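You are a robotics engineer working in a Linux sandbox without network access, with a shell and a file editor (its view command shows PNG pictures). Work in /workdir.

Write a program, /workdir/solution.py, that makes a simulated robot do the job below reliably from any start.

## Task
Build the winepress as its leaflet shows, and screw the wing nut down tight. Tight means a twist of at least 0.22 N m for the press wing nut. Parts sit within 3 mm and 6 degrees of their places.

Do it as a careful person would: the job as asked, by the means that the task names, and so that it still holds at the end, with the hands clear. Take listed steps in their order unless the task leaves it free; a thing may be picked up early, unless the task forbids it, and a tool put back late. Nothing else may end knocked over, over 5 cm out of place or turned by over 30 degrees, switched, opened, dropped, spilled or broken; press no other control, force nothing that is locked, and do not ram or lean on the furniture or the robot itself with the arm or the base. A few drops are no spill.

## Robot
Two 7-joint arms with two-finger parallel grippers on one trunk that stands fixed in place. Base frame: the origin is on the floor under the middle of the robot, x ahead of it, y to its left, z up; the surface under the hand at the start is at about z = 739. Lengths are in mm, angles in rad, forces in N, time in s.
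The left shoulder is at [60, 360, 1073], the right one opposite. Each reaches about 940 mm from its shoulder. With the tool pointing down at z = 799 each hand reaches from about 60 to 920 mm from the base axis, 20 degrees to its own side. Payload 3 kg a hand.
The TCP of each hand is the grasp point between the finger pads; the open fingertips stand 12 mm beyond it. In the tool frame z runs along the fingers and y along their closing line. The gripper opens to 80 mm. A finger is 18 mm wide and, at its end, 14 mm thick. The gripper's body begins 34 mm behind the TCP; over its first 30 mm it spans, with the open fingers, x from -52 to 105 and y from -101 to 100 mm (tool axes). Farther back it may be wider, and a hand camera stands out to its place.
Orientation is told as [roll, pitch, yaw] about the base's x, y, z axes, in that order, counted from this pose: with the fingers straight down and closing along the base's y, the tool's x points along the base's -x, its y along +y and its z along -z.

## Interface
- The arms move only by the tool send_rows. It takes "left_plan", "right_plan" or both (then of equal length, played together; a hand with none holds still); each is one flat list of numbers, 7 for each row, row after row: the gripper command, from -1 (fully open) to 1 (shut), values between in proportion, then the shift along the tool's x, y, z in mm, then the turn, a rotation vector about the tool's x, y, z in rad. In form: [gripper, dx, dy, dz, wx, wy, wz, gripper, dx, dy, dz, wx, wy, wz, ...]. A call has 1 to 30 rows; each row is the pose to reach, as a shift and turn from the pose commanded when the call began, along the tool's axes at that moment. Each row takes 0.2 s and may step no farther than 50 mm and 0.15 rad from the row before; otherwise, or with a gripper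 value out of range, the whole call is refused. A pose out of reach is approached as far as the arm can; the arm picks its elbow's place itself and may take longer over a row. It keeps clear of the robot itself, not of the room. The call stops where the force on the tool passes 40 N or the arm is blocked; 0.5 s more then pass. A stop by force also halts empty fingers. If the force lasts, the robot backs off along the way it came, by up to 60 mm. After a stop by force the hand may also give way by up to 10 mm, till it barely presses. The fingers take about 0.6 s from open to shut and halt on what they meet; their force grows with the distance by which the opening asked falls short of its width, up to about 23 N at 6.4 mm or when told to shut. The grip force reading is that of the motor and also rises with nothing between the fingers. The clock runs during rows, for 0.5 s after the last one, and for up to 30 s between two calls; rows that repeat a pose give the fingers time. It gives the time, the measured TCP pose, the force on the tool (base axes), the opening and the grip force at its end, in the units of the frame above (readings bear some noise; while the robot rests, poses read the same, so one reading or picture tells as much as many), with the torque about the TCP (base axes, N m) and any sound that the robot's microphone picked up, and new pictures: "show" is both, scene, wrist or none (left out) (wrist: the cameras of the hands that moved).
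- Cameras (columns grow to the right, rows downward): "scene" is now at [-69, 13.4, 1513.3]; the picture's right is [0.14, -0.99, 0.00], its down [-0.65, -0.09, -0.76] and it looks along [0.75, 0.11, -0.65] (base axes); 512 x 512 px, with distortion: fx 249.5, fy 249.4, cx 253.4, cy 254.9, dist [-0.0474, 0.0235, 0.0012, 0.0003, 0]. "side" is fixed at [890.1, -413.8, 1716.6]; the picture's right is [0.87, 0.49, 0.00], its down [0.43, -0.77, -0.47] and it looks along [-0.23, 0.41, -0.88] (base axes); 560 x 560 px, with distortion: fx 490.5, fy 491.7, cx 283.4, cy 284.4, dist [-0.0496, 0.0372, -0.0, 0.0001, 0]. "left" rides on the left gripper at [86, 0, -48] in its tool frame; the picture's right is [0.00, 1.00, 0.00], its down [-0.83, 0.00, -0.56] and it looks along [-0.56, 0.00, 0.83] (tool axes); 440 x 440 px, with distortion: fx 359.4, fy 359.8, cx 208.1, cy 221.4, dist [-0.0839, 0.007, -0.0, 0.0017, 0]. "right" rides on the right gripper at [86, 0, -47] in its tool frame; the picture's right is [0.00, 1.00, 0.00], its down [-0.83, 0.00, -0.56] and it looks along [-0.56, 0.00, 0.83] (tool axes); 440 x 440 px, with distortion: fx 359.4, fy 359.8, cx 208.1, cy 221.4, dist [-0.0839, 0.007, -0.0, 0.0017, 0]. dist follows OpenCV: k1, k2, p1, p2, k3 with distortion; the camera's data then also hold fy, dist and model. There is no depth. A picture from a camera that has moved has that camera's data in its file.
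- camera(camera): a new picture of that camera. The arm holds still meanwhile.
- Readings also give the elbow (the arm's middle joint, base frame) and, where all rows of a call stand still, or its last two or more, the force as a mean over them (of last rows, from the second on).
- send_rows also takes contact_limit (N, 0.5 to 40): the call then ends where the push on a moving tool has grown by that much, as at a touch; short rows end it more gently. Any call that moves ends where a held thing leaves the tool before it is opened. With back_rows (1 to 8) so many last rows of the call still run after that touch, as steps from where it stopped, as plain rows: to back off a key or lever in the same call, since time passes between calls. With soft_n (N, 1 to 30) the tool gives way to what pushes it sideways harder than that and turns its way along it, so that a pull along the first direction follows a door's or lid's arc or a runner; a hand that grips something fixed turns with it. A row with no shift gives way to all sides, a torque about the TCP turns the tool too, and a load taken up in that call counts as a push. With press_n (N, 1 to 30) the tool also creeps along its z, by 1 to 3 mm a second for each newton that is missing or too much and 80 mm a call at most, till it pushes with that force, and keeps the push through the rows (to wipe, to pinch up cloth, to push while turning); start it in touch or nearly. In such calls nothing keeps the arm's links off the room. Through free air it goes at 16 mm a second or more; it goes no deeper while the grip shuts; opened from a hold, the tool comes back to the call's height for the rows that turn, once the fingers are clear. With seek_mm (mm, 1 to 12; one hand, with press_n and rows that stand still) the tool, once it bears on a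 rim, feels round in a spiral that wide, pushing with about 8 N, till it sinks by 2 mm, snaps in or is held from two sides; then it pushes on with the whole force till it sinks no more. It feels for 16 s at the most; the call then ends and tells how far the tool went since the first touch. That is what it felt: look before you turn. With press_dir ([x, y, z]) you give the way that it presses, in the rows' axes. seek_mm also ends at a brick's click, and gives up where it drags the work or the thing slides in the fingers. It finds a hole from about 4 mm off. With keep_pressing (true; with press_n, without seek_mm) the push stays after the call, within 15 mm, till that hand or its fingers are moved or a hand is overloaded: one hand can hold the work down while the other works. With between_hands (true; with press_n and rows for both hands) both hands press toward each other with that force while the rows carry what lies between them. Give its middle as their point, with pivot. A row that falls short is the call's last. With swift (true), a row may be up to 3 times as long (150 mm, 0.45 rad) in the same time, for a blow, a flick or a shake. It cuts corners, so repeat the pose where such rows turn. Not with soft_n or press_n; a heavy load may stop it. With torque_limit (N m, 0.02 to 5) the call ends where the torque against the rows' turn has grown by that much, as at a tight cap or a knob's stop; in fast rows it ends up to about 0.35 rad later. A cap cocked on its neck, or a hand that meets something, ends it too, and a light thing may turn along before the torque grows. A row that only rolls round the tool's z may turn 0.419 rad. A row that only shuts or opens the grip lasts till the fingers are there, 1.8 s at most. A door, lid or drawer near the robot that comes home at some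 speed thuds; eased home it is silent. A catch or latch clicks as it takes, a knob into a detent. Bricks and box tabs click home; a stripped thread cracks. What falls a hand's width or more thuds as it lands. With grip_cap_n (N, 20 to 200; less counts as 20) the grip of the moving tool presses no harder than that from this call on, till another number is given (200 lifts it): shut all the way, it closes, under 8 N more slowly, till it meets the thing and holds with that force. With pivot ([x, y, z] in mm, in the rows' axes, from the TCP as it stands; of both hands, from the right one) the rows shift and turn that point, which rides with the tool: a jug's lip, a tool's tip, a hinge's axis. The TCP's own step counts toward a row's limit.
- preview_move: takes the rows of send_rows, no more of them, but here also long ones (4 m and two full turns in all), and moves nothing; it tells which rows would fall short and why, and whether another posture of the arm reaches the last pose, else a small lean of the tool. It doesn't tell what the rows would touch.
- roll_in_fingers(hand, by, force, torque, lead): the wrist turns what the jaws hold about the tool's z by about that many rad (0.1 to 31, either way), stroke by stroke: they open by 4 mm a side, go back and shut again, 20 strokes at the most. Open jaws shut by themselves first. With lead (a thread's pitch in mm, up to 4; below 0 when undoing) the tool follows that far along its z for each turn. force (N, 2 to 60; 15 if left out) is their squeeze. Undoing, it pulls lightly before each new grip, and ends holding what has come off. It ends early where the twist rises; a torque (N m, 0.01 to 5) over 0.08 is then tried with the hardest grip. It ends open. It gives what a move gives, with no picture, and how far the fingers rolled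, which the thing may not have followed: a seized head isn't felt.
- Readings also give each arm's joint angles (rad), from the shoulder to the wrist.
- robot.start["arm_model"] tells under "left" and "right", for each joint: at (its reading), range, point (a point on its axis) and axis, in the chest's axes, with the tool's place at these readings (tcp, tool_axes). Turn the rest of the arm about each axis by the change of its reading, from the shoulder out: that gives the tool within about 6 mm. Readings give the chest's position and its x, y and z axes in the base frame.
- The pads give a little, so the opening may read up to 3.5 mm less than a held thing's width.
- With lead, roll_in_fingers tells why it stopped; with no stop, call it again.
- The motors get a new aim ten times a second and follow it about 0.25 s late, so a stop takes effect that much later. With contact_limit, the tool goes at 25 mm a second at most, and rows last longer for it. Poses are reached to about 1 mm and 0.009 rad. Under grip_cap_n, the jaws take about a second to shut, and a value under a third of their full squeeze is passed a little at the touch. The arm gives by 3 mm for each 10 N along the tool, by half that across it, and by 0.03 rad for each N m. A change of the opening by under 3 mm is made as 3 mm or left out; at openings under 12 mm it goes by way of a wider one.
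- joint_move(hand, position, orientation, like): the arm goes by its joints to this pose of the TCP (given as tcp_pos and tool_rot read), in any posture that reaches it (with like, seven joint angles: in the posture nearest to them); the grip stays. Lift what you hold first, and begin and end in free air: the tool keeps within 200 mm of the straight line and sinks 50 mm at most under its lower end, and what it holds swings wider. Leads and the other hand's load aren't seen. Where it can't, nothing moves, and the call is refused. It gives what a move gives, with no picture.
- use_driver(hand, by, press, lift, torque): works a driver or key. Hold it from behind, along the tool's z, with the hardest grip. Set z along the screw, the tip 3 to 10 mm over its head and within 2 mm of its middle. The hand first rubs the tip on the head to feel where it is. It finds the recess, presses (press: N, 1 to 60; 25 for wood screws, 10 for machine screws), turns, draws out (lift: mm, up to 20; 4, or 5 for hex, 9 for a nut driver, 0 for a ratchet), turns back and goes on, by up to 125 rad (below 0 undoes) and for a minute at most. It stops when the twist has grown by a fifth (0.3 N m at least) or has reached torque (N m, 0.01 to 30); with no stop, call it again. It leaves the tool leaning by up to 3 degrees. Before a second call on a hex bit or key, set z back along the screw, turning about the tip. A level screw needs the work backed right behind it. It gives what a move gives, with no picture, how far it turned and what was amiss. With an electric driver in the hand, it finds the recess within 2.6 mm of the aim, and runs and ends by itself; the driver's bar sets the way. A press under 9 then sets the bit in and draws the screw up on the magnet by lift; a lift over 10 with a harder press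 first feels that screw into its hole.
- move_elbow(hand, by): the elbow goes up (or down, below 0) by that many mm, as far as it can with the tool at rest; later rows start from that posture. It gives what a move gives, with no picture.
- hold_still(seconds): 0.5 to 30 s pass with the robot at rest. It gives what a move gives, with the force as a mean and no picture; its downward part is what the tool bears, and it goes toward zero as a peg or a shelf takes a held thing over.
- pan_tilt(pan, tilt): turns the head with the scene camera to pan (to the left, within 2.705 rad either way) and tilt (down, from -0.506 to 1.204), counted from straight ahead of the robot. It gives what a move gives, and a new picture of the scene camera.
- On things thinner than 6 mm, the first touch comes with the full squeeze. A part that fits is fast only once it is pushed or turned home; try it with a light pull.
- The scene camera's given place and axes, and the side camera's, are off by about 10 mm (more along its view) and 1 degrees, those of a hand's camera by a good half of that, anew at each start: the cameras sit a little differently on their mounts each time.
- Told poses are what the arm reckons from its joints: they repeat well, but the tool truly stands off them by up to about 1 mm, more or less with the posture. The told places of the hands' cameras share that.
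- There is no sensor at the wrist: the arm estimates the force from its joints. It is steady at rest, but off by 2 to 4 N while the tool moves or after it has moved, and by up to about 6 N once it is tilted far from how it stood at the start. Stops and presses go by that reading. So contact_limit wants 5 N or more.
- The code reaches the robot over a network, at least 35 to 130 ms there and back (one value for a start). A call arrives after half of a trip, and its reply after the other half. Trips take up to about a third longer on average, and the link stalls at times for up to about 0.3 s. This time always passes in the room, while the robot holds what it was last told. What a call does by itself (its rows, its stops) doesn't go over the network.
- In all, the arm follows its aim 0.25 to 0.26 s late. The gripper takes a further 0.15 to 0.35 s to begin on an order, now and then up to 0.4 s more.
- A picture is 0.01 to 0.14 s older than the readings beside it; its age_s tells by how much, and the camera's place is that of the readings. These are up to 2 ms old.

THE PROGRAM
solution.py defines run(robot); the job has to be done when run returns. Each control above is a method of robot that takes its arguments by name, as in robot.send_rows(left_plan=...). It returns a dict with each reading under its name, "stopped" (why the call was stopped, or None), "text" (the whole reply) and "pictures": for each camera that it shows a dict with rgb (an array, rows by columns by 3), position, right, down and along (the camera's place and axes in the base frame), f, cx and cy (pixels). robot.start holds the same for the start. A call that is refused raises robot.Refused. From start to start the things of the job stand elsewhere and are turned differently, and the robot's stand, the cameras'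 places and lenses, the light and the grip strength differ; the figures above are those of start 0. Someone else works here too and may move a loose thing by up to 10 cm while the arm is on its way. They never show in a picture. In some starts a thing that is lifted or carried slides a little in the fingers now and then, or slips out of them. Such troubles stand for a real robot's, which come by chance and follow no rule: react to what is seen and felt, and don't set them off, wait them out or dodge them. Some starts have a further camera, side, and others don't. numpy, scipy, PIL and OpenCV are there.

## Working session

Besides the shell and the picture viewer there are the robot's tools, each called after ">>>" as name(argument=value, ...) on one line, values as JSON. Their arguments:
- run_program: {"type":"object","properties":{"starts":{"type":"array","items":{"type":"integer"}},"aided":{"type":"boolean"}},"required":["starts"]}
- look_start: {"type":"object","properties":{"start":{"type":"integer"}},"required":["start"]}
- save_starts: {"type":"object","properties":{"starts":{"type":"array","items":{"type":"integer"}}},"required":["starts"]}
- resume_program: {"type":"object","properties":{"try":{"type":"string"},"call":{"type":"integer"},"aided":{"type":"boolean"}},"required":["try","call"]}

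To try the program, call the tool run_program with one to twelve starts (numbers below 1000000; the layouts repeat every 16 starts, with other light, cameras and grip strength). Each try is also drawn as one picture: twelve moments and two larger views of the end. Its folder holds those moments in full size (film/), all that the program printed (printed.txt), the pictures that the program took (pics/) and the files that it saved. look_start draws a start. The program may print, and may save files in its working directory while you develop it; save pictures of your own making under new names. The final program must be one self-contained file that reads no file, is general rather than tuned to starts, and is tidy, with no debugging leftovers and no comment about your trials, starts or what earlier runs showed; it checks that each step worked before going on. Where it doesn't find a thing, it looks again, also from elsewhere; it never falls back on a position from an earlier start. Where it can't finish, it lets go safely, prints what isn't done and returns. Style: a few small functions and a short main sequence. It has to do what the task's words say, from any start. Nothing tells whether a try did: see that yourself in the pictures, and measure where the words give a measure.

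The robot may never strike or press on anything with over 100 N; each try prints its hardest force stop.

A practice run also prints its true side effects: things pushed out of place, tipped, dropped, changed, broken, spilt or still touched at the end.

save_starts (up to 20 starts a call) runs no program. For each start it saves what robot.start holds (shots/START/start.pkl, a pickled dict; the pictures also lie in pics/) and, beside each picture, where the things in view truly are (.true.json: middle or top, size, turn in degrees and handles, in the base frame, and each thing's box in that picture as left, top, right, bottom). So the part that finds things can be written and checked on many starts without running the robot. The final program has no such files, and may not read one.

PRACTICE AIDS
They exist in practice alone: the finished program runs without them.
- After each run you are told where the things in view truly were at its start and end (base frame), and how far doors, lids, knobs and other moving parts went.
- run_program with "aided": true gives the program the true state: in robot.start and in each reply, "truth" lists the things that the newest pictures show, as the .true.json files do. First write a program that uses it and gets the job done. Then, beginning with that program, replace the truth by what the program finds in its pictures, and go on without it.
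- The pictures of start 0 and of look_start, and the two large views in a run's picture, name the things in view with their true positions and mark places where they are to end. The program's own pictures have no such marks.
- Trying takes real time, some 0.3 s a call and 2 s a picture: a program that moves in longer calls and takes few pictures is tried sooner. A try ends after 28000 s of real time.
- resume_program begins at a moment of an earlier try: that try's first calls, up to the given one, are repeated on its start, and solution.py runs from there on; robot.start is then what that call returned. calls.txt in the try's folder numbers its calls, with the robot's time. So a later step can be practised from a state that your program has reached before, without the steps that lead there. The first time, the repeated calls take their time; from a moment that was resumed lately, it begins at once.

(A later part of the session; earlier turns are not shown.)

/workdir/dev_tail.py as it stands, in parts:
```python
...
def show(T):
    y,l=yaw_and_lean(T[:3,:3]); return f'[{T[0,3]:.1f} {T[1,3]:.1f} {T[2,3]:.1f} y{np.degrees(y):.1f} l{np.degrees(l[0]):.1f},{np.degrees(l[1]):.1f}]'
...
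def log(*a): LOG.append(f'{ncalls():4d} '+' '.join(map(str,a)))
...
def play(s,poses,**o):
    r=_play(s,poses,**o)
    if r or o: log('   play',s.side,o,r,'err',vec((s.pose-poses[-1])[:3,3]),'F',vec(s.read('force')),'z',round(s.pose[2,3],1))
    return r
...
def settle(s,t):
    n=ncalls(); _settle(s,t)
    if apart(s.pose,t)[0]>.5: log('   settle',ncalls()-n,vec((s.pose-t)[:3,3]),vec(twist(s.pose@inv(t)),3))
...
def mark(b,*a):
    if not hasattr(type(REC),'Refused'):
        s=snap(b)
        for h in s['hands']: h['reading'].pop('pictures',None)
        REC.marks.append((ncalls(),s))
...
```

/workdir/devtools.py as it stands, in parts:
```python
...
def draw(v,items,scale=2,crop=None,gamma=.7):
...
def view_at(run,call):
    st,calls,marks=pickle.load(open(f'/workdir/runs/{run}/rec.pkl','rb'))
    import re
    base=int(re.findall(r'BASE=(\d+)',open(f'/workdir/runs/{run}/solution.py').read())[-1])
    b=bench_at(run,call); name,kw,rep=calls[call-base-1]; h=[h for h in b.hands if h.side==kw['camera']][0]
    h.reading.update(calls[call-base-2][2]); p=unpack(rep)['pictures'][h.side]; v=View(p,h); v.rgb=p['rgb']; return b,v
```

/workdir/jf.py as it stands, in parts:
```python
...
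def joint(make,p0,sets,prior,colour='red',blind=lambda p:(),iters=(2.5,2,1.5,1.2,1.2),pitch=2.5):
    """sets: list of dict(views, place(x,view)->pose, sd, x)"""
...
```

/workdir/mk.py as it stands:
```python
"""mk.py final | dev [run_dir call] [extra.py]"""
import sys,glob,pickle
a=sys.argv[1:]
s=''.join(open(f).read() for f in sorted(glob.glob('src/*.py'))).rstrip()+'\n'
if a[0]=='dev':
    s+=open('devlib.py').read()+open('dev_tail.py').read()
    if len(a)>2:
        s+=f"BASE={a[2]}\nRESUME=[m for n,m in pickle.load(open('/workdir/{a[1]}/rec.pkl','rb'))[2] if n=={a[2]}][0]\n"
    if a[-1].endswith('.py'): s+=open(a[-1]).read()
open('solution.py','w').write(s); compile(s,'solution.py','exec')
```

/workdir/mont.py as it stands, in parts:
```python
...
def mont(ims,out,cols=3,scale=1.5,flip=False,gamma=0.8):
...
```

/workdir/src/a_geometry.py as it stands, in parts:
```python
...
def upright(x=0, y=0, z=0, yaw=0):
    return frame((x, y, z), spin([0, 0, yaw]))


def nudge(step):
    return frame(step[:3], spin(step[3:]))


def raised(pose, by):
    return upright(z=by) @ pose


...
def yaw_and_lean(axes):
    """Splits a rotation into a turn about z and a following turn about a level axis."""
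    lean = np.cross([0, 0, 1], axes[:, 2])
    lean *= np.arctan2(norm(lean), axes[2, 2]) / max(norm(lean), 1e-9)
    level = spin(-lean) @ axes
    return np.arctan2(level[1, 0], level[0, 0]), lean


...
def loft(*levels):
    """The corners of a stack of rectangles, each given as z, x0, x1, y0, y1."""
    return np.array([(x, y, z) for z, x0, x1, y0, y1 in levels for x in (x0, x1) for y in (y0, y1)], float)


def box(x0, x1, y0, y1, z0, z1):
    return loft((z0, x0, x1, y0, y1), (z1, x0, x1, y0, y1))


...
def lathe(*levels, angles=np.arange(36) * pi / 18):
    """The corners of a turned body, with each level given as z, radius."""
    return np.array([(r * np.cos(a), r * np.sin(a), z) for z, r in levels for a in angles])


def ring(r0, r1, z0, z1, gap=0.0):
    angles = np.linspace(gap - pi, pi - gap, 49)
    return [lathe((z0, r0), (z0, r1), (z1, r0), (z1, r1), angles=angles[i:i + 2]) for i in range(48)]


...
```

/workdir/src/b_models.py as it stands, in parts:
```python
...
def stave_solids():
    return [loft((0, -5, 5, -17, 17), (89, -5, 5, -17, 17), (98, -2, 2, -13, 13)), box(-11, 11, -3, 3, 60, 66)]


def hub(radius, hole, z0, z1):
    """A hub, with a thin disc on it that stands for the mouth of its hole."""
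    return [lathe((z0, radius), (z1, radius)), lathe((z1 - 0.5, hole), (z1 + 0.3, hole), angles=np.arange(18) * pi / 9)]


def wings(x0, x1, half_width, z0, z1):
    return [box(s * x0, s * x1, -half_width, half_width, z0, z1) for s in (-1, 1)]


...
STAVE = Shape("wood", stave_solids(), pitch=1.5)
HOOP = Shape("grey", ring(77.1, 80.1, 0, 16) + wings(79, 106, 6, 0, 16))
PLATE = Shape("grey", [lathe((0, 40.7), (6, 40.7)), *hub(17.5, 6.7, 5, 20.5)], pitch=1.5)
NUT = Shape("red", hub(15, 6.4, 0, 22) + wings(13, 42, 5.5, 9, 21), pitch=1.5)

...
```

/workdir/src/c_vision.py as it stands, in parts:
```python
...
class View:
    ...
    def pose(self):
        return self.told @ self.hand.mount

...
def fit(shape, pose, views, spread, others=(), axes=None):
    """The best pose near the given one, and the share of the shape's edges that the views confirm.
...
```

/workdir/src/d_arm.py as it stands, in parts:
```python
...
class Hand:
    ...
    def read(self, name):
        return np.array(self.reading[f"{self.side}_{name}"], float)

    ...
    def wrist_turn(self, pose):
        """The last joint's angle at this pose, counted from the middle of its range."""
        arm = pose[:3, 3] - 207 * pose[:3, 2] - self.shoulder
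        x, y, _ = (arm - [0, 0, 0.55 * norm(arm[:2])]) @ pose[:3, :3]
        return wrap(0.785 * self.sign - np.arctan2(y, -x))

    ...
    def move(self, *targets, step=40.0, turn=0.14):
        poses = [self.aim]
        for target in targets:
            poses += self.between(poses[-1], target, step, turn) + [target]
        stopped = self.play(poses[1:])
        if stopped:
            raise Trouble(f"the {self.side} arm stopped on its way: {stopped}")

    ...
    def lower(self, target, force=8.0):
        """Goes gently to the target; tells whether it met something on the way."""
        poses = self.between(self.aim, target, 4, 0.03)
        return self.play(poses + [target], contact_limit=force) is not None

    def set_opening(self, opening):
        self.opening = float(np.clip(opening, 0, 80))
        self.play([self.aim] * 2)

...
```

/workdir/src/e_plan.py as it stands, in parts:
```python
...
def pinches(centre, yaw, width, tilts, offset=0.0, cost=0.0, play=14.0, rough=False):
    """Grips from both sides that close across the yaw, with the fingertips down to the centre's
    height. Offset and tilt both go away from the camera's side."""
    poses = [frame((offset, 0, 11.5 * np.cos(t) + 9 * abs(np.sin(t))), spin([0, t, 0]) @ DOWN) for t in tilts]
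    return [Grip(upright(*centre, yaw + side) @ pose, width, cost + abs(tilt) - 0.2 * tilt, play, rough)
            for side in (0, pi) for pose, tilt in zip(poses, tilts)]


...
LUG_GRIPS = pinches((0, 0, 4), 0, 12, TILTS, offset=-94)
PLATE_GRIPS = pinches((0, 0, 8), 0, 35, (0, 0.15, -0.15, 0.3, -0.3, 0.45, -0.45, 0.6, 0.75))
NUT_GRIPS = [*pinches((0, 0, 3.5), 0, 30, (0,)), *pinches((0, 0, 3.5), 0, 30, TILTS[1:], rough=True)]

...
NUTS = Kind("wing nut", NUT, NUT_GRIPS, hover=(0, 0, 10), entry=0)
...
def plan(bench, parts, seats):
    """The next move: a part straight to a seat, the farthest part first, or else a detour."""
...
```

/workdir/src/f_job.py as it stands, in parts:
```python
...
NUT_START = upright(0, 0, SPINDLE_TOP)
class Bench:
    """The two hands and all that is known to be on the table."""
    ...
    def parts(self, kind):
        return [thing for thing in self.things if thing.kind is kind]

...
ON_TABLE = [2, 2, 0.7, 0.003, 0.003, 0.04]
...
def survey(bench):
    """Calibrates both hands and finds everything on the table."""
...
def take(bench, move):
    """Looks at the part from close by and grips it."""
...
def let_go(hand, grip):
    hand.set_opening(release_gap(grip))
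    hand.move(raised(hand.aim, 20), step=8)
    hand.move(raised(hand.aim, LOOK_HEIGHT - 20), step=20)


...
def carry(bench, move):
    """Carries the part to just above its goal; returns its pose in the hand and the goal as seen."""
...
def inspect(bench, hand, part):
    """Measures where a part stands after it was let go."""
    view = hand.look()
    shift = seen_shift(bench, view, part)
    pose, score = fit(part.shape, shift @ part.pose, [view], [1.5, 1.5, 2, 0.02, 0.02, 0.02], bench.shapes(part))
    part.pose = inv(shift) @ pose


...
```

View /workdir/v/a.png

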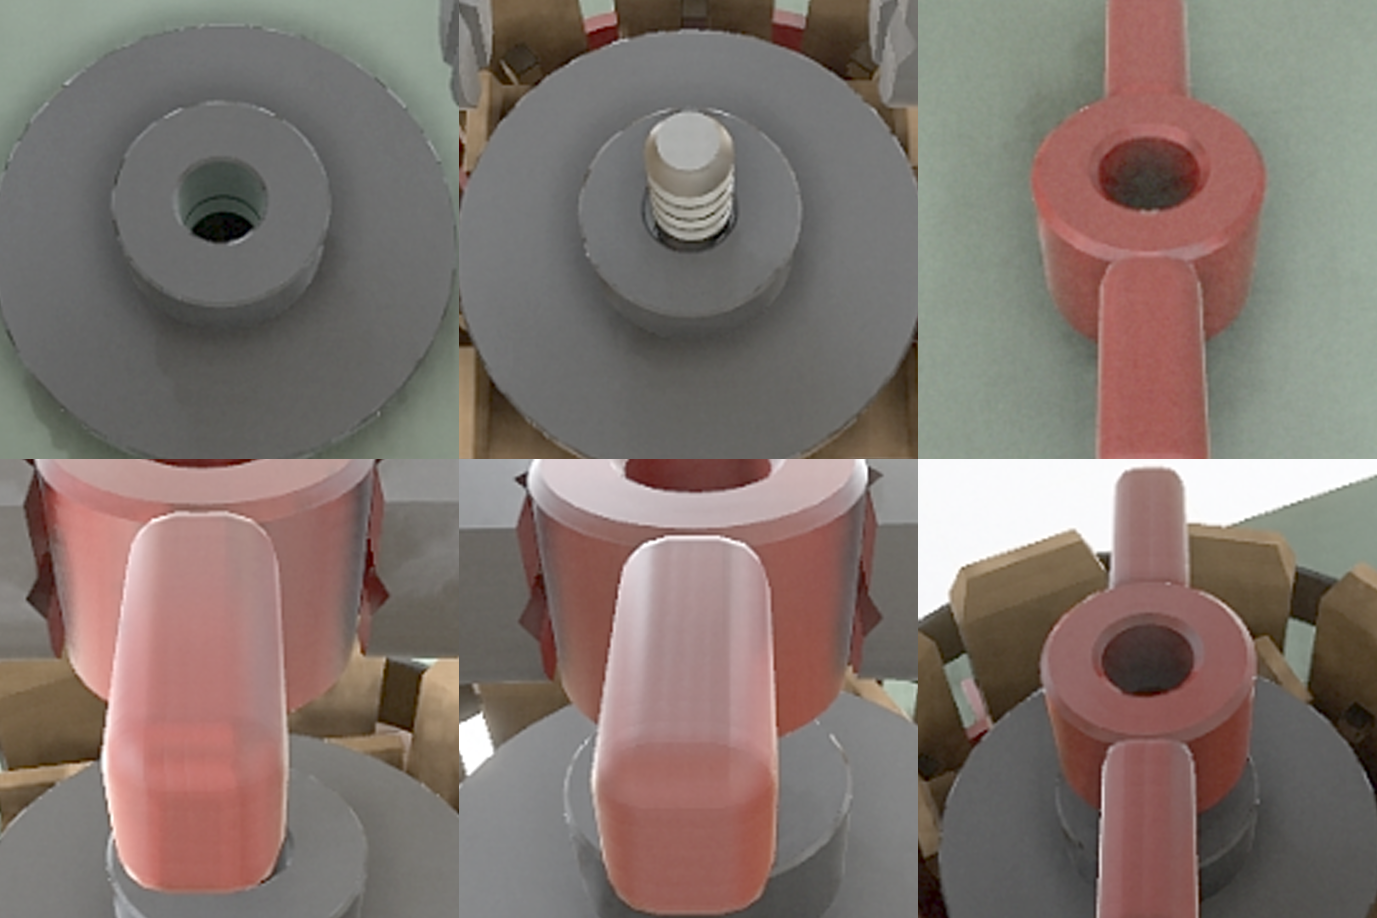

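```bash
cd /workdir && cat > jn.py <<'E'
from jf import *
A18=np.arange(18)*pi/9
def nut(p):
    g=type('g',(),p)
    hubs=[lathe((0,g.r-.8),(.8,g.r),(g.h-g.c,g.r),(g.h,g.r-g.c)),lathe((g.h-.5,g.hole),(g.h+.3,g.hole),angles=A18)]
    return hubs+[loft((g.z0,s*13,s*(g.x-g.e),-g.w+g.e,g.w-g.e),(g.z0+g.e,s*13,s*g.x,-g.w,g.w),(g.z1-g.e,s*13,s*g.x,-g.w,g.w),(g.z1,s*13,s*(g.x-g.e),-g.w+g.e,g.w-g.e)) for s in(-1,1)]
def plate(p):
    g=type('g',(),p); return [lathe((0,g.R),(g.t,g.R)),*hub(g.r,g.hole,g.t-1,g.h)]
def hoop(p):
    g=type('g',(),p); return ring(g.r0,g.r1,0,g.h)+wings(79,g.x,g.w,g.z0,g.z1)
def stave(p):
    g=type('g',(),p); return [loft((0,-g.t,g.t,-g.w,g.w),(g.z,-g.t,g.t,-g.w,g.w),(g.h,-g.tt,g.tt,-g.tw,g.tw)),box(-g.s,g.s,-g.sw,g.sw,g.s0,g.s1)]
def mk(run,c,sh,z,near=None):
    b,v=view_at(run,c); T=min((t.pose for t in b.things if t.shape is sh),key=lambda T:norm(T[:2,3]-(near or (0,0))))
    if near: T=upright(*near,z,yaw_and_lean(T[:3,:3])[0]) if sh is not STAVE else T
    others=[(t.shape,t.pose) for t in b.things if t.shape is not sh]
    T,_=fit(sh,T,[v],ON_TABLE,others); T=upright(*T[:2,3],z,yaw_and_lean(T[:3,:3])[0])
    return dict(views=[v],place=lambda x,v:T@nudge(x),sd=[2,2,.3,.002,.002,.03],x=np.zeros(6),others=others,T=T,b=b)
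R='014_start0'
S=[mk(R,727,PLATE,739),mk(R,756,PLATE,879,(720,100.5))]
p,sh=joint(plate,dict(R=40.5,t=6,r=17,hole=6.7,h=20),S,dict(r=.1),'grey',iters=(3,2.5,2,1.5,1.2),pitch=1.5)
ims=[draw(s['views'][0],[(sh,s['place'](s['x'],0))],3,540,.55) for s in S]
S=[mk(R,765,NUT,739),mk(R,787,NUT,739,(581,-199)),mk(R,796,NUT,739)]
T=S[2]['T']; 
for c in (811,814):
    b,v=view_at(R,c); H=v.tool@inv(NUT_GRIPS[0].pose)@upright(z=1)
    S.append(dict(views=[v],place=lambda x,v,H=H:H@nudge(x),sd=[1,1,.5,.005,.005,.01],x=np.zeros(6)))
p,sh=joint(nut,dict(r=15,h=22,c=1,hole=7,z0=9,z1=21,x=42,w=5.3,e=1.5),S,dict(r=.05),iters=(6,4,3,2,1.5,1.5),pitch=1.5)
print([s['x'][:3].round(1) for s in S])
ims+=[draw(s['views'][0],[(sh,s['place'](s['x'],0))],3 if i<3 else 2,540,.55) for i,s in enumerate(S[:4])]
mont(ims,'v/a.png',3,.85,gamma=1)
S=[mk(R,663,HOOP,739),mk('013_start0',681,HOOP,739),mk('011_start0',645,HOOP,739),mk('011_start0',663,HOOP,739)]
joint(hoop,dict(r0=77,r1=80,h=16,x=106,w=6,z0=0,z1=16),S,dict(z0=.01),'grey')
S=[mk('011_start0',c,STAVE,750,n) for c,n in((297,(898,258)),(336,(815,-89)),(378,(848,258)),(410,(765,-92)),(448,(798,258)),(480,(715,-96)),(515,(748,258)))]
joint(stave,dict(t=5,w=17,z=89,h=98,tt=2,tw=13,s=11,sw=3,s0=60,s1=66),S,{},'wood',pitch=1.5)
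E
python jn.py
```

```text
R=40.26(0.24) t=6.12(0.86) r=17.03(0.09) hole=6.69(0.12) h=20.77(0.75)
r=15.02(0.04) h=20.60(0.13) c=-0.05(0.05) hole=6.54(0.06) z0=8.55(0.27) z1=20.34(0.19) x=42.19(0.15) w=5.51(0.03) e=0.01(0.04)
[array([ 0.9, -0. ,  0.1]), array([0.7, 0. , 0.1]), array([ 0.3,  0.1, -0.1]), array([0.1, 0.1, 0. ]), array([ 0.4, -0.1,  0.3])]
r0=77.57(0.14) r1=80.56(0.16) h=15.00(0.13) x=106.05(0.26) w=6.15(0.08) z0=0.00(0.01) z1=14.29(0.38)
t=5.03(0.04) w=17.00(0.12) z=88.85(0.69) h=97.82(0.63) tt=2.01(0.04) tw=12.96(0.13) s=10.60(0.10) sw=2.94(0.09) s0=60.24(0.88) s1=65.49(0.83)
```

View /workdir/v/a.png

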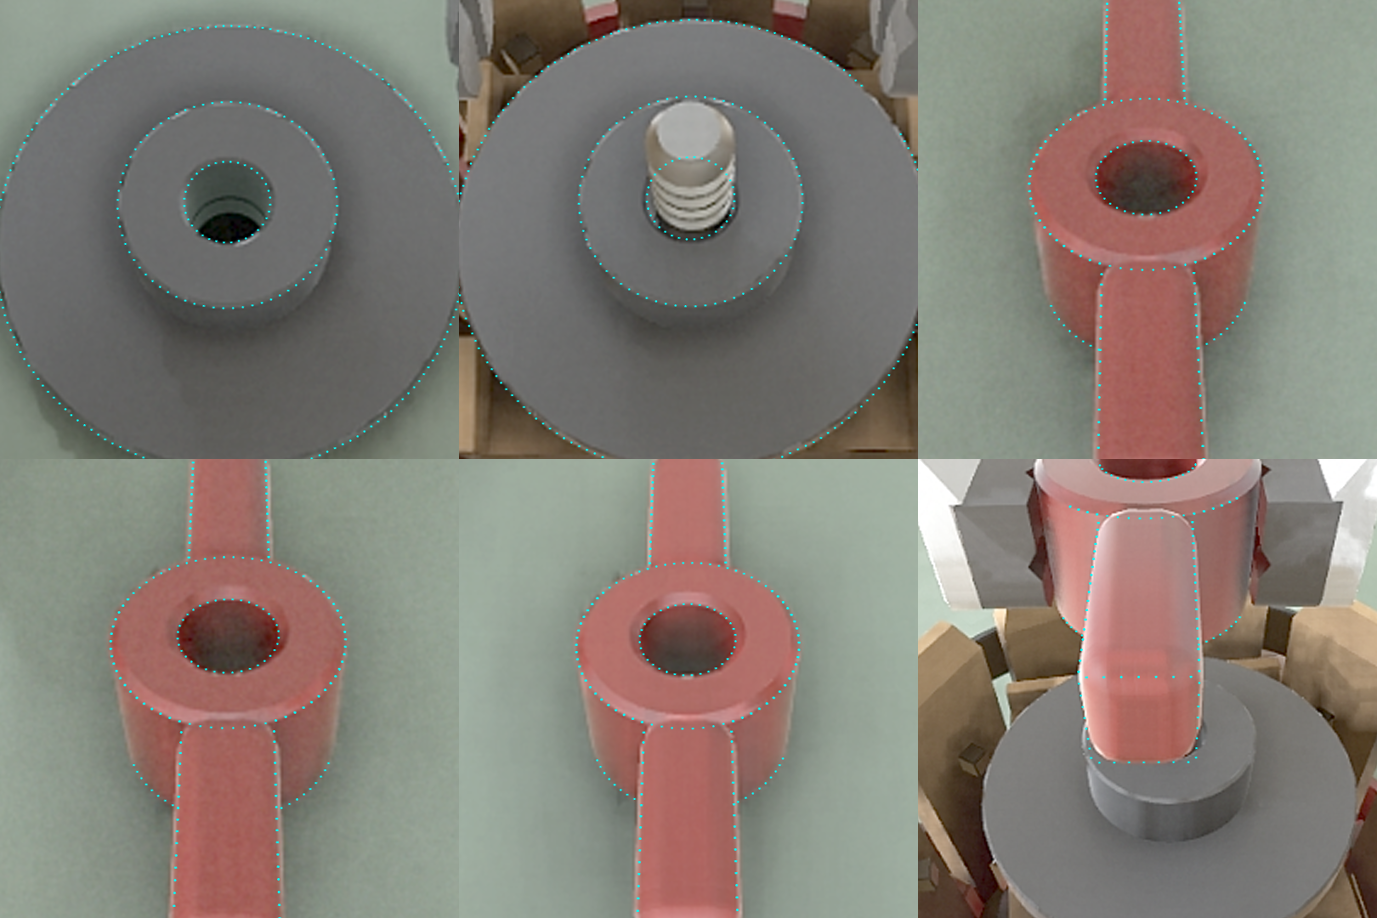

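```bash
cd /workdir
python - <<'E'
p='src/b_models.py'; s=open(p).read()
s=s.replace('ring(77.1, 80.1, 0, 16) + wings(79, 106, 6, 0, 16)','ring(77.3, 80.3, 0, 15.5) + wings(79, 106, 6.1, 0, 15.2)')
s=s.replace('[lathe((0, 40.7), (6, 40.7)), *hub(17.5, 6.7, 5, 20.5)]','[lathe((0, 40.2), (6, 40.2)), *hub(17, 6.7, 5, 20.5)]')
s=s.replace('hub(15, 6.4, 0, 22) + wings(13, 42, 5.5, 9, 21)','hub(15, 6.5, 0, 20.6) + wings(13, 42.2, 5.5, 8.5, 20.3)')
s=s.replace('box(-11, 11, -3, 3, 60, 66)','box(-10.7, 10.7, -3, 3, 60, 66)')
open(p,'w').write(s)
p='src/e_plan.py'; s=open(p).read()
s=s.replace('pinches((0, 0, 8), 0, 35,','pinches((0, 0, 8), 0, 34,').replace('pinches((0, 0, 3.5), 0, 30','pinches((0, 0, 4.5), 0, 30')
open(p,'w').write(s)
E
cat > x1.py <<'E'
def _run(robot):
    b=Bench(robot); survey(b)
    nut=b.parts(NUTS)[0]; seats=[b.press.pose@NUT_START@upright(yaw=y) for y in (0,pi/2)]
    m=plan(b,[nut],seats); take(b,m)
    h=m.hand; m=m._replace(goal=m.goal@upright(yaw=2.6-h.wrist_turn(m.goal@m.grip.pose)))
    held,goal=carry(b,m)
    def st(t): log(t,show(inv(b.press.pose)@h.pose@held),'F',h.read('force'),'T',h.read('torque'),h.gap,h.reading.get('sound'),h.reading.get('sounds'))
    st('above'); h.lower(raised(goal,-15)@inv(held),8); st('down')
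    start=raised(goal,(inv(goal)@h.pose@held)[2,3]-.5)@inv(held)
    for k in range(6):
        n=int((h.wrist_turn(start)+2.6)/.08); P=[start@nudge([0,0,4*a/2/pi,0,0,a]) for a in .08*np.arange(1,n+1)]
        for i in range(0,n,30):
            r=h.play(P[i:i+30],torque_limit=.3); st('turn')
            if r: break
        if r: break
        nut.pose=h.pose@held; let_go(h,m.grip); inspect(b,h,nut); mark(b)
        yaw=yaw_and_lean(nut.pose[:3,:3])[0]; held=inv(m.grip.pose)
        c=[upright(*goal[:2,3],nut.pose[2,3],yaw+t)@m.grip.pose for t in (0,pi)]
        start=max((q for q in c if h.wrist_turn(q)<2.8),key=h.wrist_turn)
        h.set_opening(44); h.move(raised(start,35)); h.settle(start); h.set_opening(0); st('gripped')
    print(h.reading['text'][-600:])
    mark(b)
    for k in range(8):
        h.play([h.aim@nudge([0,0,0,0,0,.02])]*2); st('more')
    nut.pose=h.pose@held; let_go(h,m.grip); inspect(b,h,nut)
E
python mk.py dev runs/014_start0 787 x1.py
```

```text
(no output)
```

>>> resume_program(try="014_start0", call=787, aided=true)

```text
start 0: the program ran to its end; ended at 1111 s after 48 calls; force stops 0; side effects: none; picture: runs/015_start0/film.png
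truly, at the start (base frame, mm): press stave middle [698.0, 258.0, 798.0], turned 0.0 degrees; press stave middle [748.0, 258.0, 798.0], turned 0.0 degrees; press stave middle [798.0, 257.0, 798.0], turned 0.0 degrees; press stave middle [848.0, 257.0, 798.0], turned 0.0 degrees; press stave middle [898.0, 256.0, 798.0], turned 0.0 degrees; press stave middle [615.0, -104.0, 798.0], turned 4.0 degrees; press stave middle [665.0, -100.0, 798.0], turned 4.0 degrees; press stave middle [715.0, -97.0, 798.0], turned 4.0 degrees; press stave middle [765.0, -94.0, 798.0], turned 4.0 degrees; press stave middle [815.0, -91.0, 798.0], turned 4.0 degrees; press hoop middle [721.0, 433.0, 747.0], turned -22.0 degrees; half moon board middle [560.0, -244.0, 756.0], turned -89.0 degrees; half moon board middle [661.0, -220.0, 756.0], turned -77.0 degrees; notched press block middle [771.0, -175.0, 754.0], turned 3.0 degrees; notched press block middle [806.0, -223.0, 754.0], turned 8.0 degrees; notched press block middle [807.0, -278.0, 754.0], turned -12.0 degrees
truly, at the end (base frame, mm): press stave middle [665.0, 60.0, 844.0], turned 36.0 degrees; press stave middle [651.0, 100.0, 844.0], turned 0.0 degrees; press stave middle [664.0, 140.0, 844.0], turned -36.0 degrees; press stave middle [741.0, 166.0, 844.0], turned 72.0 degrees; press stave middle [699.0, 165.0, 844.0], turned -72.0 degrees; press stave middle [776.0, 59.0, 844.0], turned -36.0 degrees; press stave middle [789.0, 99.0, 844.0], turned 0.0 degrees; press stave middle [776.0, 140.0, 844.0], turned 36.0 degrees; press stave middle [699.0, 34.0, 844.0], turned 72.0 degrees; press stave middle [741.0, 34.0, 844.0], turned -72.0 degrees; press hoop middle [719.0, 100.0, 869.0], turned -90.0 degrees;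 half moon board middle [690.0, 100.0, 812.0], turned 90.0 degrees; half moon board middle [750.0, 100.0, 812.0], turned -90.0 degrees; notched press block middle [746.0, 100.0, 864.0], turned 90.0 degrees; notched press block middle [720.0, 74.0, 839.0], turned 0.0 degrees; notched press block middle [720.0, 126.0, 839.0], turned 0.0 degrees

right_tcp_pos: [429.2, -469.7, 1059.2]
right_tool_rot: [-0.004, 0.0, 0.0]
right_force: [1.5, 0.6, -1.6]
right_torque: [0.04, 0.13, 0.05]
right_finger_gap: 36.0
right_grip_force: 0.1
right_joint angles: [-0.887, -0.576, 0.56, 2.583, 0.33, 1.084, -0.562]
right_elbow: [22.0, -244.1, 1375.8]
left joints allow a turn about the tool's z of: [2.793, -3.316]
chest position: [-0.2, 0.2, 1073.0]
chest axes: [[1.0, 0.0, 0.0], [0.0, 1.0, -0.0001], [0.0, 0.0001, 1.0]]
head pan, tilt: [0.14, 0.71]
stopped in row 10 (left hand): the torque grew by the amount asked; the commanded pose is now the measured one
```

```bash
cd /workdir && cut -c1-170 runs/015_start0/log.txt | grep -v -e settle -e 'fit PRESS' -e '} None'
```

```text
 787 MOVE wing nut left w30 tilt 0.00 cost 0.52 [581.3 -199.0 738.5 y2.3 l-0.1,-0.1] -> [719.7 100.8 919.5 y0.2 l0.0,-0.0]
 796    fit NUT 0.81 (0.2 -1.0 0.1) (0.0 -0.0 0.1) [581.5 -199.9 738.6 y2.4 l-0.1,-0.1]
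 808    gap 30.0 force 22.7
 814    fit NUT 0.57 (-0.6 0.4 -1.2) (0.0 -1.1 0.1) tool
 819 above [0.5 -0.8 183.2 y81.9 l-0.0,-0.1] F [ 0.  -1.5 -1.9] T [ 0.08 -0.11 -0.04] 30.0 None None
 820    play left {'contact_limit': 8} stopped in row 5 (left hand): the force on the tool changed by as much as was asked; the commanded pose now lies on the row's line,
 820 down [0.1 0.1 172.3 y82.2 l0.1,0.1] F [-0.4  0.6  0.6] T [ 0.08 -0.01  0.2 ] 30.0 None None
 821 turn [1.1 -0.6 171.4 y-55.2 l-1.4,-0.3] F [-5.6  1.8  4. ] T [ 0.12  0.13 -0.04] 30.0 None None
 822    play left {'torque_limit': 0.3} stopped in row 10 (left hand): the torque grew by the amount asked; the commanded pose is now the measured one err (0.1 0.5 2.5) F
 822 turn [0.8 -1.1 171.2 y-95.6 l-2.0,0.6] F [ 0.3 -1.4  0.9] T [-0.09  0.15  0.02] 30.0 None None
 823 more [0.8 -1.1 171.2 y-96.8 l-2.0,0.5] F [ 0.7 -1.5  2.1] T [0.12 0.28 0.05] 30.0 None None
 824 more [0.8 -1.1 171.2 y-97.9 l-2.0,0.6] F [ 0.  -2.1  0.7] T [0.11 0.09 0.04] 30.0 None None
 825 more [0.8 -1.1 171.2 y-98.9 l-2.0,0.5] F [ 1.3 -1.5 -0.1] T [0.12 0.1  0.09] 30.0 None None
 826 more [0.8 -1.1 171.2 y-100.3 l-2.0,0.6] F [ 0.  -1.2  0.3] T [ 0.01 -0.1   0.09] 30.0 None None
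 827 more [0.7 -1.1 171.2 y-101.2 l-2.0,0.6] F [-1.7 -0.7  0.5] T [-0.05 -0.29  0.14] 30.0 None None
 828 more [0.7 -1.1 171.2 y-102.6 l-2.0,0.6] F [-2.  -1.1  0.3] T [-0.01 -0.19  0.16] 30.0 None None
 829 more [0.7 -1.1 171.2 y-103.8 l-2.0,0.7] F [ 0.3 -1.4  0.7] T [0.11 0.1  0.18] 30.0 None None
 830 more [0.7 -1.1 171.1 y-104.8 l-2.0,0.7] F [ 0.2 -2.6  0.9] T [ 0.24 -0.06  0.17] 30.0 None None
 835    fit NUT 0.72 (-0.7 0.9 -0.8) (0.8 -0.4 -0.3) [719.6 100.4 909.0 y-105.0 l-1.1,0.3]
 835    stands [-0.0 -0.2 170.3 y-105.2 l-1.2,0.3]
```

```bash
cd /workdir && python - <<'E'
s=open('x1.py').read()
s=s.replace("held,goal=carry(b,m)\n","held,goal=carry(b,m); held=inv(m.grip.pose); goal=upright(*goal[:3,3],yaw_and_lean(goal[:3,:3])[0]); h.settle(goal@inv(held))\n").replace('torque_limit=.3','torque_limit=.5').replace("[2,3]-.5)","[2,3])")
s=s.replace("h.reading.get('sound'),h.reading.get('sounds')","[l for l in h.reading['text'].split('\\n') if 'sound' in l or 'hear' in l]").replace("    print(h.reading['text'][-600:])\n","")
open('x1.py','w').write(s)
E
python mk.py dev runs/014_start0 787 x1.py
```

```text
(no output)
```

>>> resume_program(try="014_start0", call=787, aided=true)

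```text
start 0: the program ran to its end; ended at 1282 s after 141 calls; force stops 0; side effects: none; picture: runs/016_start0/film.png
truly, at the start (base frame, mm): press stave middle [698.0, 258.0, 798.0], turned 0.0 degrees; press stave middle [748.0, 258.0, 798.0], turned 0.0 degrees; press stave middle [798.0, 257.0, 798.0], turned 0.0 degrees; press stave middle [848.0, 257.0, 798.0], turned 0.0 degrees; press stave middle [898.0, 256.0, 798.0], turned 0.0 degrees; press stave middle [615.0, -104.0, 798.0], turned 4.0 degrees; press stave middle [665.0, -100.0, 798.0], turned 4.0 degrees; press stave middle [715.0, -97.0, 798.0], turned 4.0 degrees; press stave middle [765.0, -94.0, 798.0], turned 4.0 degrees; press stave middle [815.0, -91.0, 798.0], turned 4.0 degrees; press hoop middle [721.0, 433.0, 747.0], turned -22.0 degrees; half moon board middle [560.0, -244.0, 756.0], turned -89.0 degrees; half moon board middle [661.0, -220.0, 756.0], turned -77.0 degrees; notched press block middle [771.0, -175.0, 754.0], turned 3.0 degrees; notched press block middle [806.0, -223.0, 754.0], turned 8.0 degrees; notched press block middle [807.0, -278.0, 754.0], turned -12.0 degrees
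truly, at the end (base frame, mm): press stave middle [664.0, 60.0, 844.0], turned 36.0 degrees; press stave middle [651.0, 100.0, 844.0], turned 0.0 degrees; press stave middle [664.0, 140.0, 844.0], turned -36.0 degrees; press stave middle [741.0, 166.0, 844.0], turned 72.0 degrees; press stave middle [699.0, 165.0, 844.0], turned -72.0 degrees; press stave middle [776.0, 59.0, 844.0], turned -36.0 degrees; press stave middle [789.0, 99.0, 844.0], turned 0.0 degrees; press stave middle [776.0, 140.0, 844.0], turned 36.0 degrees; press stave middle [699.0, 34.0, 844.0], turned 72.0 degrees; press stave middle [741.0, 34.0, 844.0], turned -72.0 degrees; press hoop middle [719.0, 100.0, 869.0], turned -90.0 degrees; half moon board middle [690.0, 100.0, 812.0], turned 90.0 degrees; half moon board middle [750.0, 100.0, 812.0], turned -90.0 degrees; notched press block middle [746.0, 100.0, 864.0], turned 90.0 degrees; notched press block middle [720.0, 74.0, 839.0], turned 0.0 degrees; notched press block middle [720.0, 126.0, 839.0], turned 0.0 degrees
```

```bash
cd /workdir && cut -c1-150 runs/016_start0/log.txt | grep -v -e settle -e 'fit PRESS' -e '} None' -e 'fit NUT'
```

```text
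 787 MOVE wing nut left w30 tilt 0.00 cost 0.52 [581.3 -199.0 738.5 y2.3 l-0.1,-0.1] -> [719.7 100.8 919.5 y0.2 l0.0,-0.0]
 808    gap 30.0 force 22.6
 824 above [0.0 0.6 180.9 y82.2 l0.1,-0.1] F [ 1.5 -0.8 -2.4] T [0.04 0.28 0.13] 30.0 []
 825    play left {'contact_limit': 8} stopped in row 4 (left hand): the force on the tool changed by as much as was asked; the commanded pose now lie
 825 down [0.5 -0.2 171.4 y82.2 l0.1,-0.0] F [ 1.2 -0.7 -1.6] T [-0.07  0.11  0.03] 30.0 []
 826 turn [0.3 -0.1 170.6 y-55.0 l-0.1,-0.1] F [ 2.4 -2.1 -1. ] T [0.18 0.   0.11] 30.0 []
 827 turn [0.6 -0.4 169.9 y167.3 l-0.0,0.1] F [ 2.  -1.6  1.8] T [0.01 0.12 0.14] 30.0 []
 828 turn [0.6 -0.4 169.8 y148.9 l0.0,0.1] F [ 3.9 -2.1  2.2] T [0.18 0.25 0.2 ] 30.0 []
 833    stands [-0.0 -0.1 169.8 y149.2 l-0.0,0.4]
 841 gripped [0.3 -0.2 170.0 y-30.3 l0.0,0.1] F [ 0.2  0.1 -1.4] T [-0.07  0.07 -0.02] 30.0 []
 842 turn [0.4 -0.5 169.2 y-168.0 l-0.0,-0.1] F [-0.8 -0.8  1. ] T [0.1  0.02 0.01] 30.0 []
 843 turn [0.4 -0.6 169.0 y146.2 l-0.1,-0.1] F [-0.4 -0.5  2.1] T [ 0.04 -0.07  0.15] 30.0 []
 848    stands [-0.1 -0.1 168.8 y146.0 l-0.0,0.4]
 856 gripped [0.5 -0.2 169.0 y-33.7 l-0.2,-0.2] F [-1.1 -1.2 -0.3] T [ 0.05  0.04 -0.1 ] 30.0 []
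 857 turn [0.2 -0.2 168.3 y-171.6 l-0.1,0.2] F [ 0.5 -2.3  2.9] T [-0.02  0.15 -0.09] 30.0 []
 858 turn [0.2 -0.3 168.1 y147.2 l-0.0,0.2] F [ 1.3 -1.7  2.7] T [0.1  0.4  0.08] 30.0 []
 863    stands [-0.2 -0.1 168.2 y147.1 l0.1,0.6]
 871 gripped [0.8 -0.4 169.1 y-32.7 l0.2,-0.1] F [ 1.8  1.8 -0.6] T [-0.16 -0.06  0.15] 29.8 []
 872 turn [-0.1 -0.5 168.2 y-170.4 l-0.0,-0.1] F [1.8 0.3 1.8] T [-0.19  0.15  0.01] 29.8 []
 873 turn [-0.1 -0.2 168.0 y148.5 l-0.1,-0.1] F [-1.  -0.5  4. ] T [-0.11  0.15  0.1 ] 29.8 []
 878    stands [0.1 -0.2 167.5 y148.4 l-0.0,0.3]
 885 gripped [0.4 -0.2 167.1 y-31.6 l-0.0,0.0] F [-0.8  1.3  0. ] T [-0.05 -0.22  0.19] 30.0 []
 886 turn [0.4 -0.3 166.5 y-169.0 l-0.0,0.0] F [-2.6  0.4  3.6] T [ 0.03 -0.16 -0.04] 30.0 []
 887 turn [0.4 -0.3 166.3 y145.2 l-0.1,0.1] F [-1.1 -0.3  1.2] T [-0.06  0.06 -0.04] 30.0 []
 892    stands [-0.0 -0.2 166.5 y145.1 l0.0,0.3]
 900 gripped [0.3 -0.3 166.7 y-34.5 l-0.1,0.1] F [-1.  -1.1  0.5] T [-0.13 -0.18  0.12] 29.8 []
 901 turn [0.4 -0.4 166.0 y-172.1 l-0.0,-0.1] F [3.4 0.4 2.3] T [-0.15  0.01  0.19] 29.8 []
 902 turn [0.4 -0.5 165.8 y146.5 l-0.0,0.0] F [ 1.6 -0.9  2.7] T [0.04 0.22 0.07] 29.8 []
 907    stands [-0.2 -0.0 165.6 y146.2 l0.1,0.3]
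 915 gripped [-0.1 0.3 165.9 y-34.1 l-0.0,0.0] F [-0.5 -0.8 -1. ] T [ 0.07 -0.01  0.2 ] 29.8 []
 916 more [0.0 0.3 165.9 y-35.1 l-0.0,0.0] F [-0.1 -0.1 -1.8] T [0.08 0.   0.15] 29.8 []
 917 more [0.0 0.3 165.9 y-36.1 l-0.0,0.0] F [-0.1  0.2 -0.9] T [0.06 0.04 0.02] 29.8 []
 918 more [0.0 0.3 165.9 y-37.3 l-0.0,0.0] F [ 0.5 -1.5  0.2] T [ 0.16  0.09 -0.04] 29.8 []
 919 more [-0.0 0.3 165.9 y-38.3 l0.0,0.1] F [ 1.  -0.5  1.5] T [0.05 0.14 0.12] 29.8 []
 920 more [-0.0 0.4 165.9 y-39.6 l0.0,0.1] F [1.  0.9 1.1] T [-0.09  0.14  0.1 ] 29.8 []
 921 more [-0.0 0.4 165.9 y-40.5 l0.0,0.1] F [0.4 0.3 0. ] T [0.01 0.03 0.13] 29.8 []
 922 more [-0.0 0.4 165.9 y-41.8 l0.0,0.1] F [ 1.3 -0.2 -0.3] T [0.11 0.22 0.07] 29.8 []
 923 more [-0.0 0.4 165.9 y-43.0 l0.0,0.1] F [ 0.3 -0.8  1.2] T [0.2  0.16 0.15] 29.8 []
 928    stands [-0.2 -0.1 165.7 y-43.1 l0.1,-0.1]
```

```bash
cd /workdir
cat > x1.py <<'E'
def _run(robot):
    b=Bench(robot); survey(b)
    nut=b.parts(NUTS)[0]; h=b.hands[0]; grip=NUT_GRIPS[0]; held=inv(grip.pose); goal=b.press.pose@upright(.2,-.1)
    def st(t): log(t,show(inv(b.press.pose)@h.pose@held),'T',h.read('torque')[2],h.gap,[l for l in h.reading['text'].split('\n') if 'sound' in l or 'hear' in l])
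    def regrip():
        yaw=yaw_and_lean(nut.pose[:3,:3])[0]
        c=[upright(*goal[:2,3],nut.pose[2,3],yaw+t)@grip.pose for t in (0,pi)]
        start=max((q for q in c if h.wrist_turn(q)<2.8),key=h.wrist_turn)
        h.set_opening(44); h.move(raised(start,35)); h.settle(start); h.set_opening(0); return start
    def off(): nut.pose=h.pose@held; let_go(h,grip); inspect(b,h,nut); mark(b)
    for k in range(10):
        start=regrip(); n=30 if nut.pose[2,3]>739+162.5 else 60
        P=[start@nudge([0,0,1.75*a/2/pi,0,0,a]) for a in pi*np.arange(1,n+1)/n]
        r=h.play(P,torque_limit=.5); st('turn')
        off()
        if r: break
    regrip()
    for k in range(14):
        h.play([h.aim@nudge([0,0,0,0,0,.015 if k<6 else .05])]*2); st('more')
    off()
E
python mk.py dev runs/016_start0 907 x1.py
```

```text
(no output)
```

>>> resume_program(try="016_start0", call=907, aided=true)

```text
start 0: the program ran to its end; ended at 1455 s after 103 calls; force stops 0; side effects: none; picture: runs/017_start0/film.png
truly, at the start (base frame, mm): press stave middle [698.0, 258.0, 798.0], turned 0.0 degrees; press stave middle [748.0, 258.0, 798.0], turned 0.0 degrees; press stave middle [798.0, 257.0, 798.0], turned 0.0 degrees; press stave middle [848.0, 257.0, 798.0], turned 0.0 degrees; press stave middle [898.0, 256.0, 798.0], turned 0.0 degrees; press stave middle [615.0, -104.0, 798.0], turned 4.0 degrees; press stave middle [665.0, -100.0, 798.0], turned 4.0 degrees; press stave middle [715.0, -97.0, 798.0], turned 4.0 degrees; press stave middle [765.0, -94.0, 798.0], turned 4.0 degrees; press stave middle [815.0, -91.0, 798.0], turned 4.0 degrees; press hoop middle [721.0, 433.0, 747.0], turned -22.0 degrees; half moon board middle [560.0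, -244.0, 756.0], turned -89.0 degrees; half moon board middle [661.0, -220.0, 756.0], turned -77.0 degrees; notched press block middle [771.0, -175.0, 754.0], turned 3.0 degrees; notched press block middle [806.0, -223.0, 754.0], turned 8.0 degrees; notched press block middle [807.0, -278.0, 754.0], turned -12.0 degrees
truly, at the end (base frame, mm): press stave middle [664.0, 60.0, 844.0], turned 36.0 degrees; press stave middle [651.0, 100.0, 844.0], turned 0.0 degrees; press stave middle [664.0, 141.0, 844.0], turned -36.0 degrees; press stave middle [741.0, 166.0, 844.0], turned 72.0 degrees; press stave middle [699.0, 165.0, 844.0], turned -72.0 degrees; press stave middle [776.0, 59.0, 844.0], turned -37.0 degrees; press stave middle [789.0, 99.0, 844.0], turned 0.0 degrees; press stave middle [776.0, 140.0, 844.0], turned 36.0 degrees; press stave middle [699.0, 34.0, 844.0], turned 72.0 degrees; press stave middle [741.0, 34.0, 844.0], turned -72.0 degrees; press hoop middle [719.0, 100.0, 869.0], turned -90.0 degrees; half moon board middle [690.0, 100.0, 812.0], turned 90.0 degrees; half moon board middle [750.0, 100.0, 812.0], turned -90.0 degrees; notched press block middle [746.0, 100.0, 864.0], turned 90.0 degrees; notched press block middle [720.0, 74.0, 839.0], turned -1.0 degrees; notched press block middle [720.0, 125.0, 839.0], turned 0.0 degrees
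```

```bash
cd /workdir && cut -c1-150 runs/017_start0/log.txt | grep -v -e settle -e 'fit PRESS' -e '} None' -e 'fit NUT'
```

```text
 916 turn [0.8 -0.8 164.6 y146.0 l-0.1,-0.1] T 0.09 30.0 []
 921    stands [0.2 -0.3 165.1 y146.1 l-0.1,0.0]
 930 turn [0.6 -0.7 163.6 y145.8 l-0.0,0.0] T 0.14 30.0 []
 935    stands [-0.1 -0.1 163.7 y145.5 l0.1,0.3]
 941 turn [0.6 -0.6 162.3 y145.1 l-0.2,-0.2] T 0.07 30.0 []
 946    stands [0.2 -0.2 163.3 y145.7 l-0.1,0.1]
 955 turn [0.1 -0.1 161.9 y145.3 l0.1,0.2] T -0.14 30.0 []
 960    stands [-0.1 0.0 162.1 y145.6 l0.2,0.3]
 970 turn [0.5 -0.7 161.8 y145.5 l-0.2,-0.2] T 0.23 29.8 []
 975    stands [0.3 -0.4 161.9 y146.4 l-0.2,0.1]
 982    play left {'torque_limit': 0.5} stopped in row 24 (left hand): the torque grew by the amount asked; the commanded pose is now the measured one
 982 turn [0.3 -0.2 161.5 y168.6 l-0.0,0.0] T -0.02 29.6 []
 987    stands [0.3 0.0 161.2 y168.7 l0.2,0.3]
 992 more [0.3 -0.2 161.2 y-11.5 l-0.0,0.2] T 0.42 29.6 []
 993 more [0.3 -0.2 161.2 y-12.1 l-0.0,0.1] T 0.64 29.6 []
 994 more [0.3 -0.2 161.2 y-12.7 l-0.0,0.1] T 0.79 29.7 []
 995 more [0.3 -0.2 161.2 y-13.7 l-0.0,0.1] T 0.76 29.7 []
 996 more [0.3 -0.2 161.2 y-14.4 l-0.0,0.1] T 0.64 29.7 []
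 997 more [0.3 -0.2 161.2 y-15.5 l-0.0,0.1] T 0.8 29.7 []
 998 more [0.3 -0.2 161.2 y-18.0 l-0.0,0.1] T 1.01 29.7 []
 999 more [0.3 -0.2 161.2 y-20.7 l0.0,0.1] T 0.84 29.7 []
1000 more [0.3 -0.2 161.2 y-23.5 l0.0,0.1] T 1.1 29.8 []
1001 more [0.3 -0.2 161.1 y-26.1 l0.0,0.1] T 0.73 29.8 []
1002 more [0.3 -0.2 161.1 y-29.0 l-0.1,0.1] T 0.87 29.8 []
1003 more [0.3 -0.2 161.1 y-31.6 l-0.1,0.2] T 0.95 29.9 []
1004 more [0.3 -0.2 161.1 y-34.1 l-0.1,0.2] T 1.18 30.0 []
1005 more [0.4 -0.1 161.1 y-36.7 l-0.1,0.2] T 1.27 30.5 []
1010    stands [-0.7 0.4 161.4 y-36.0 l0.4,0.1]
```

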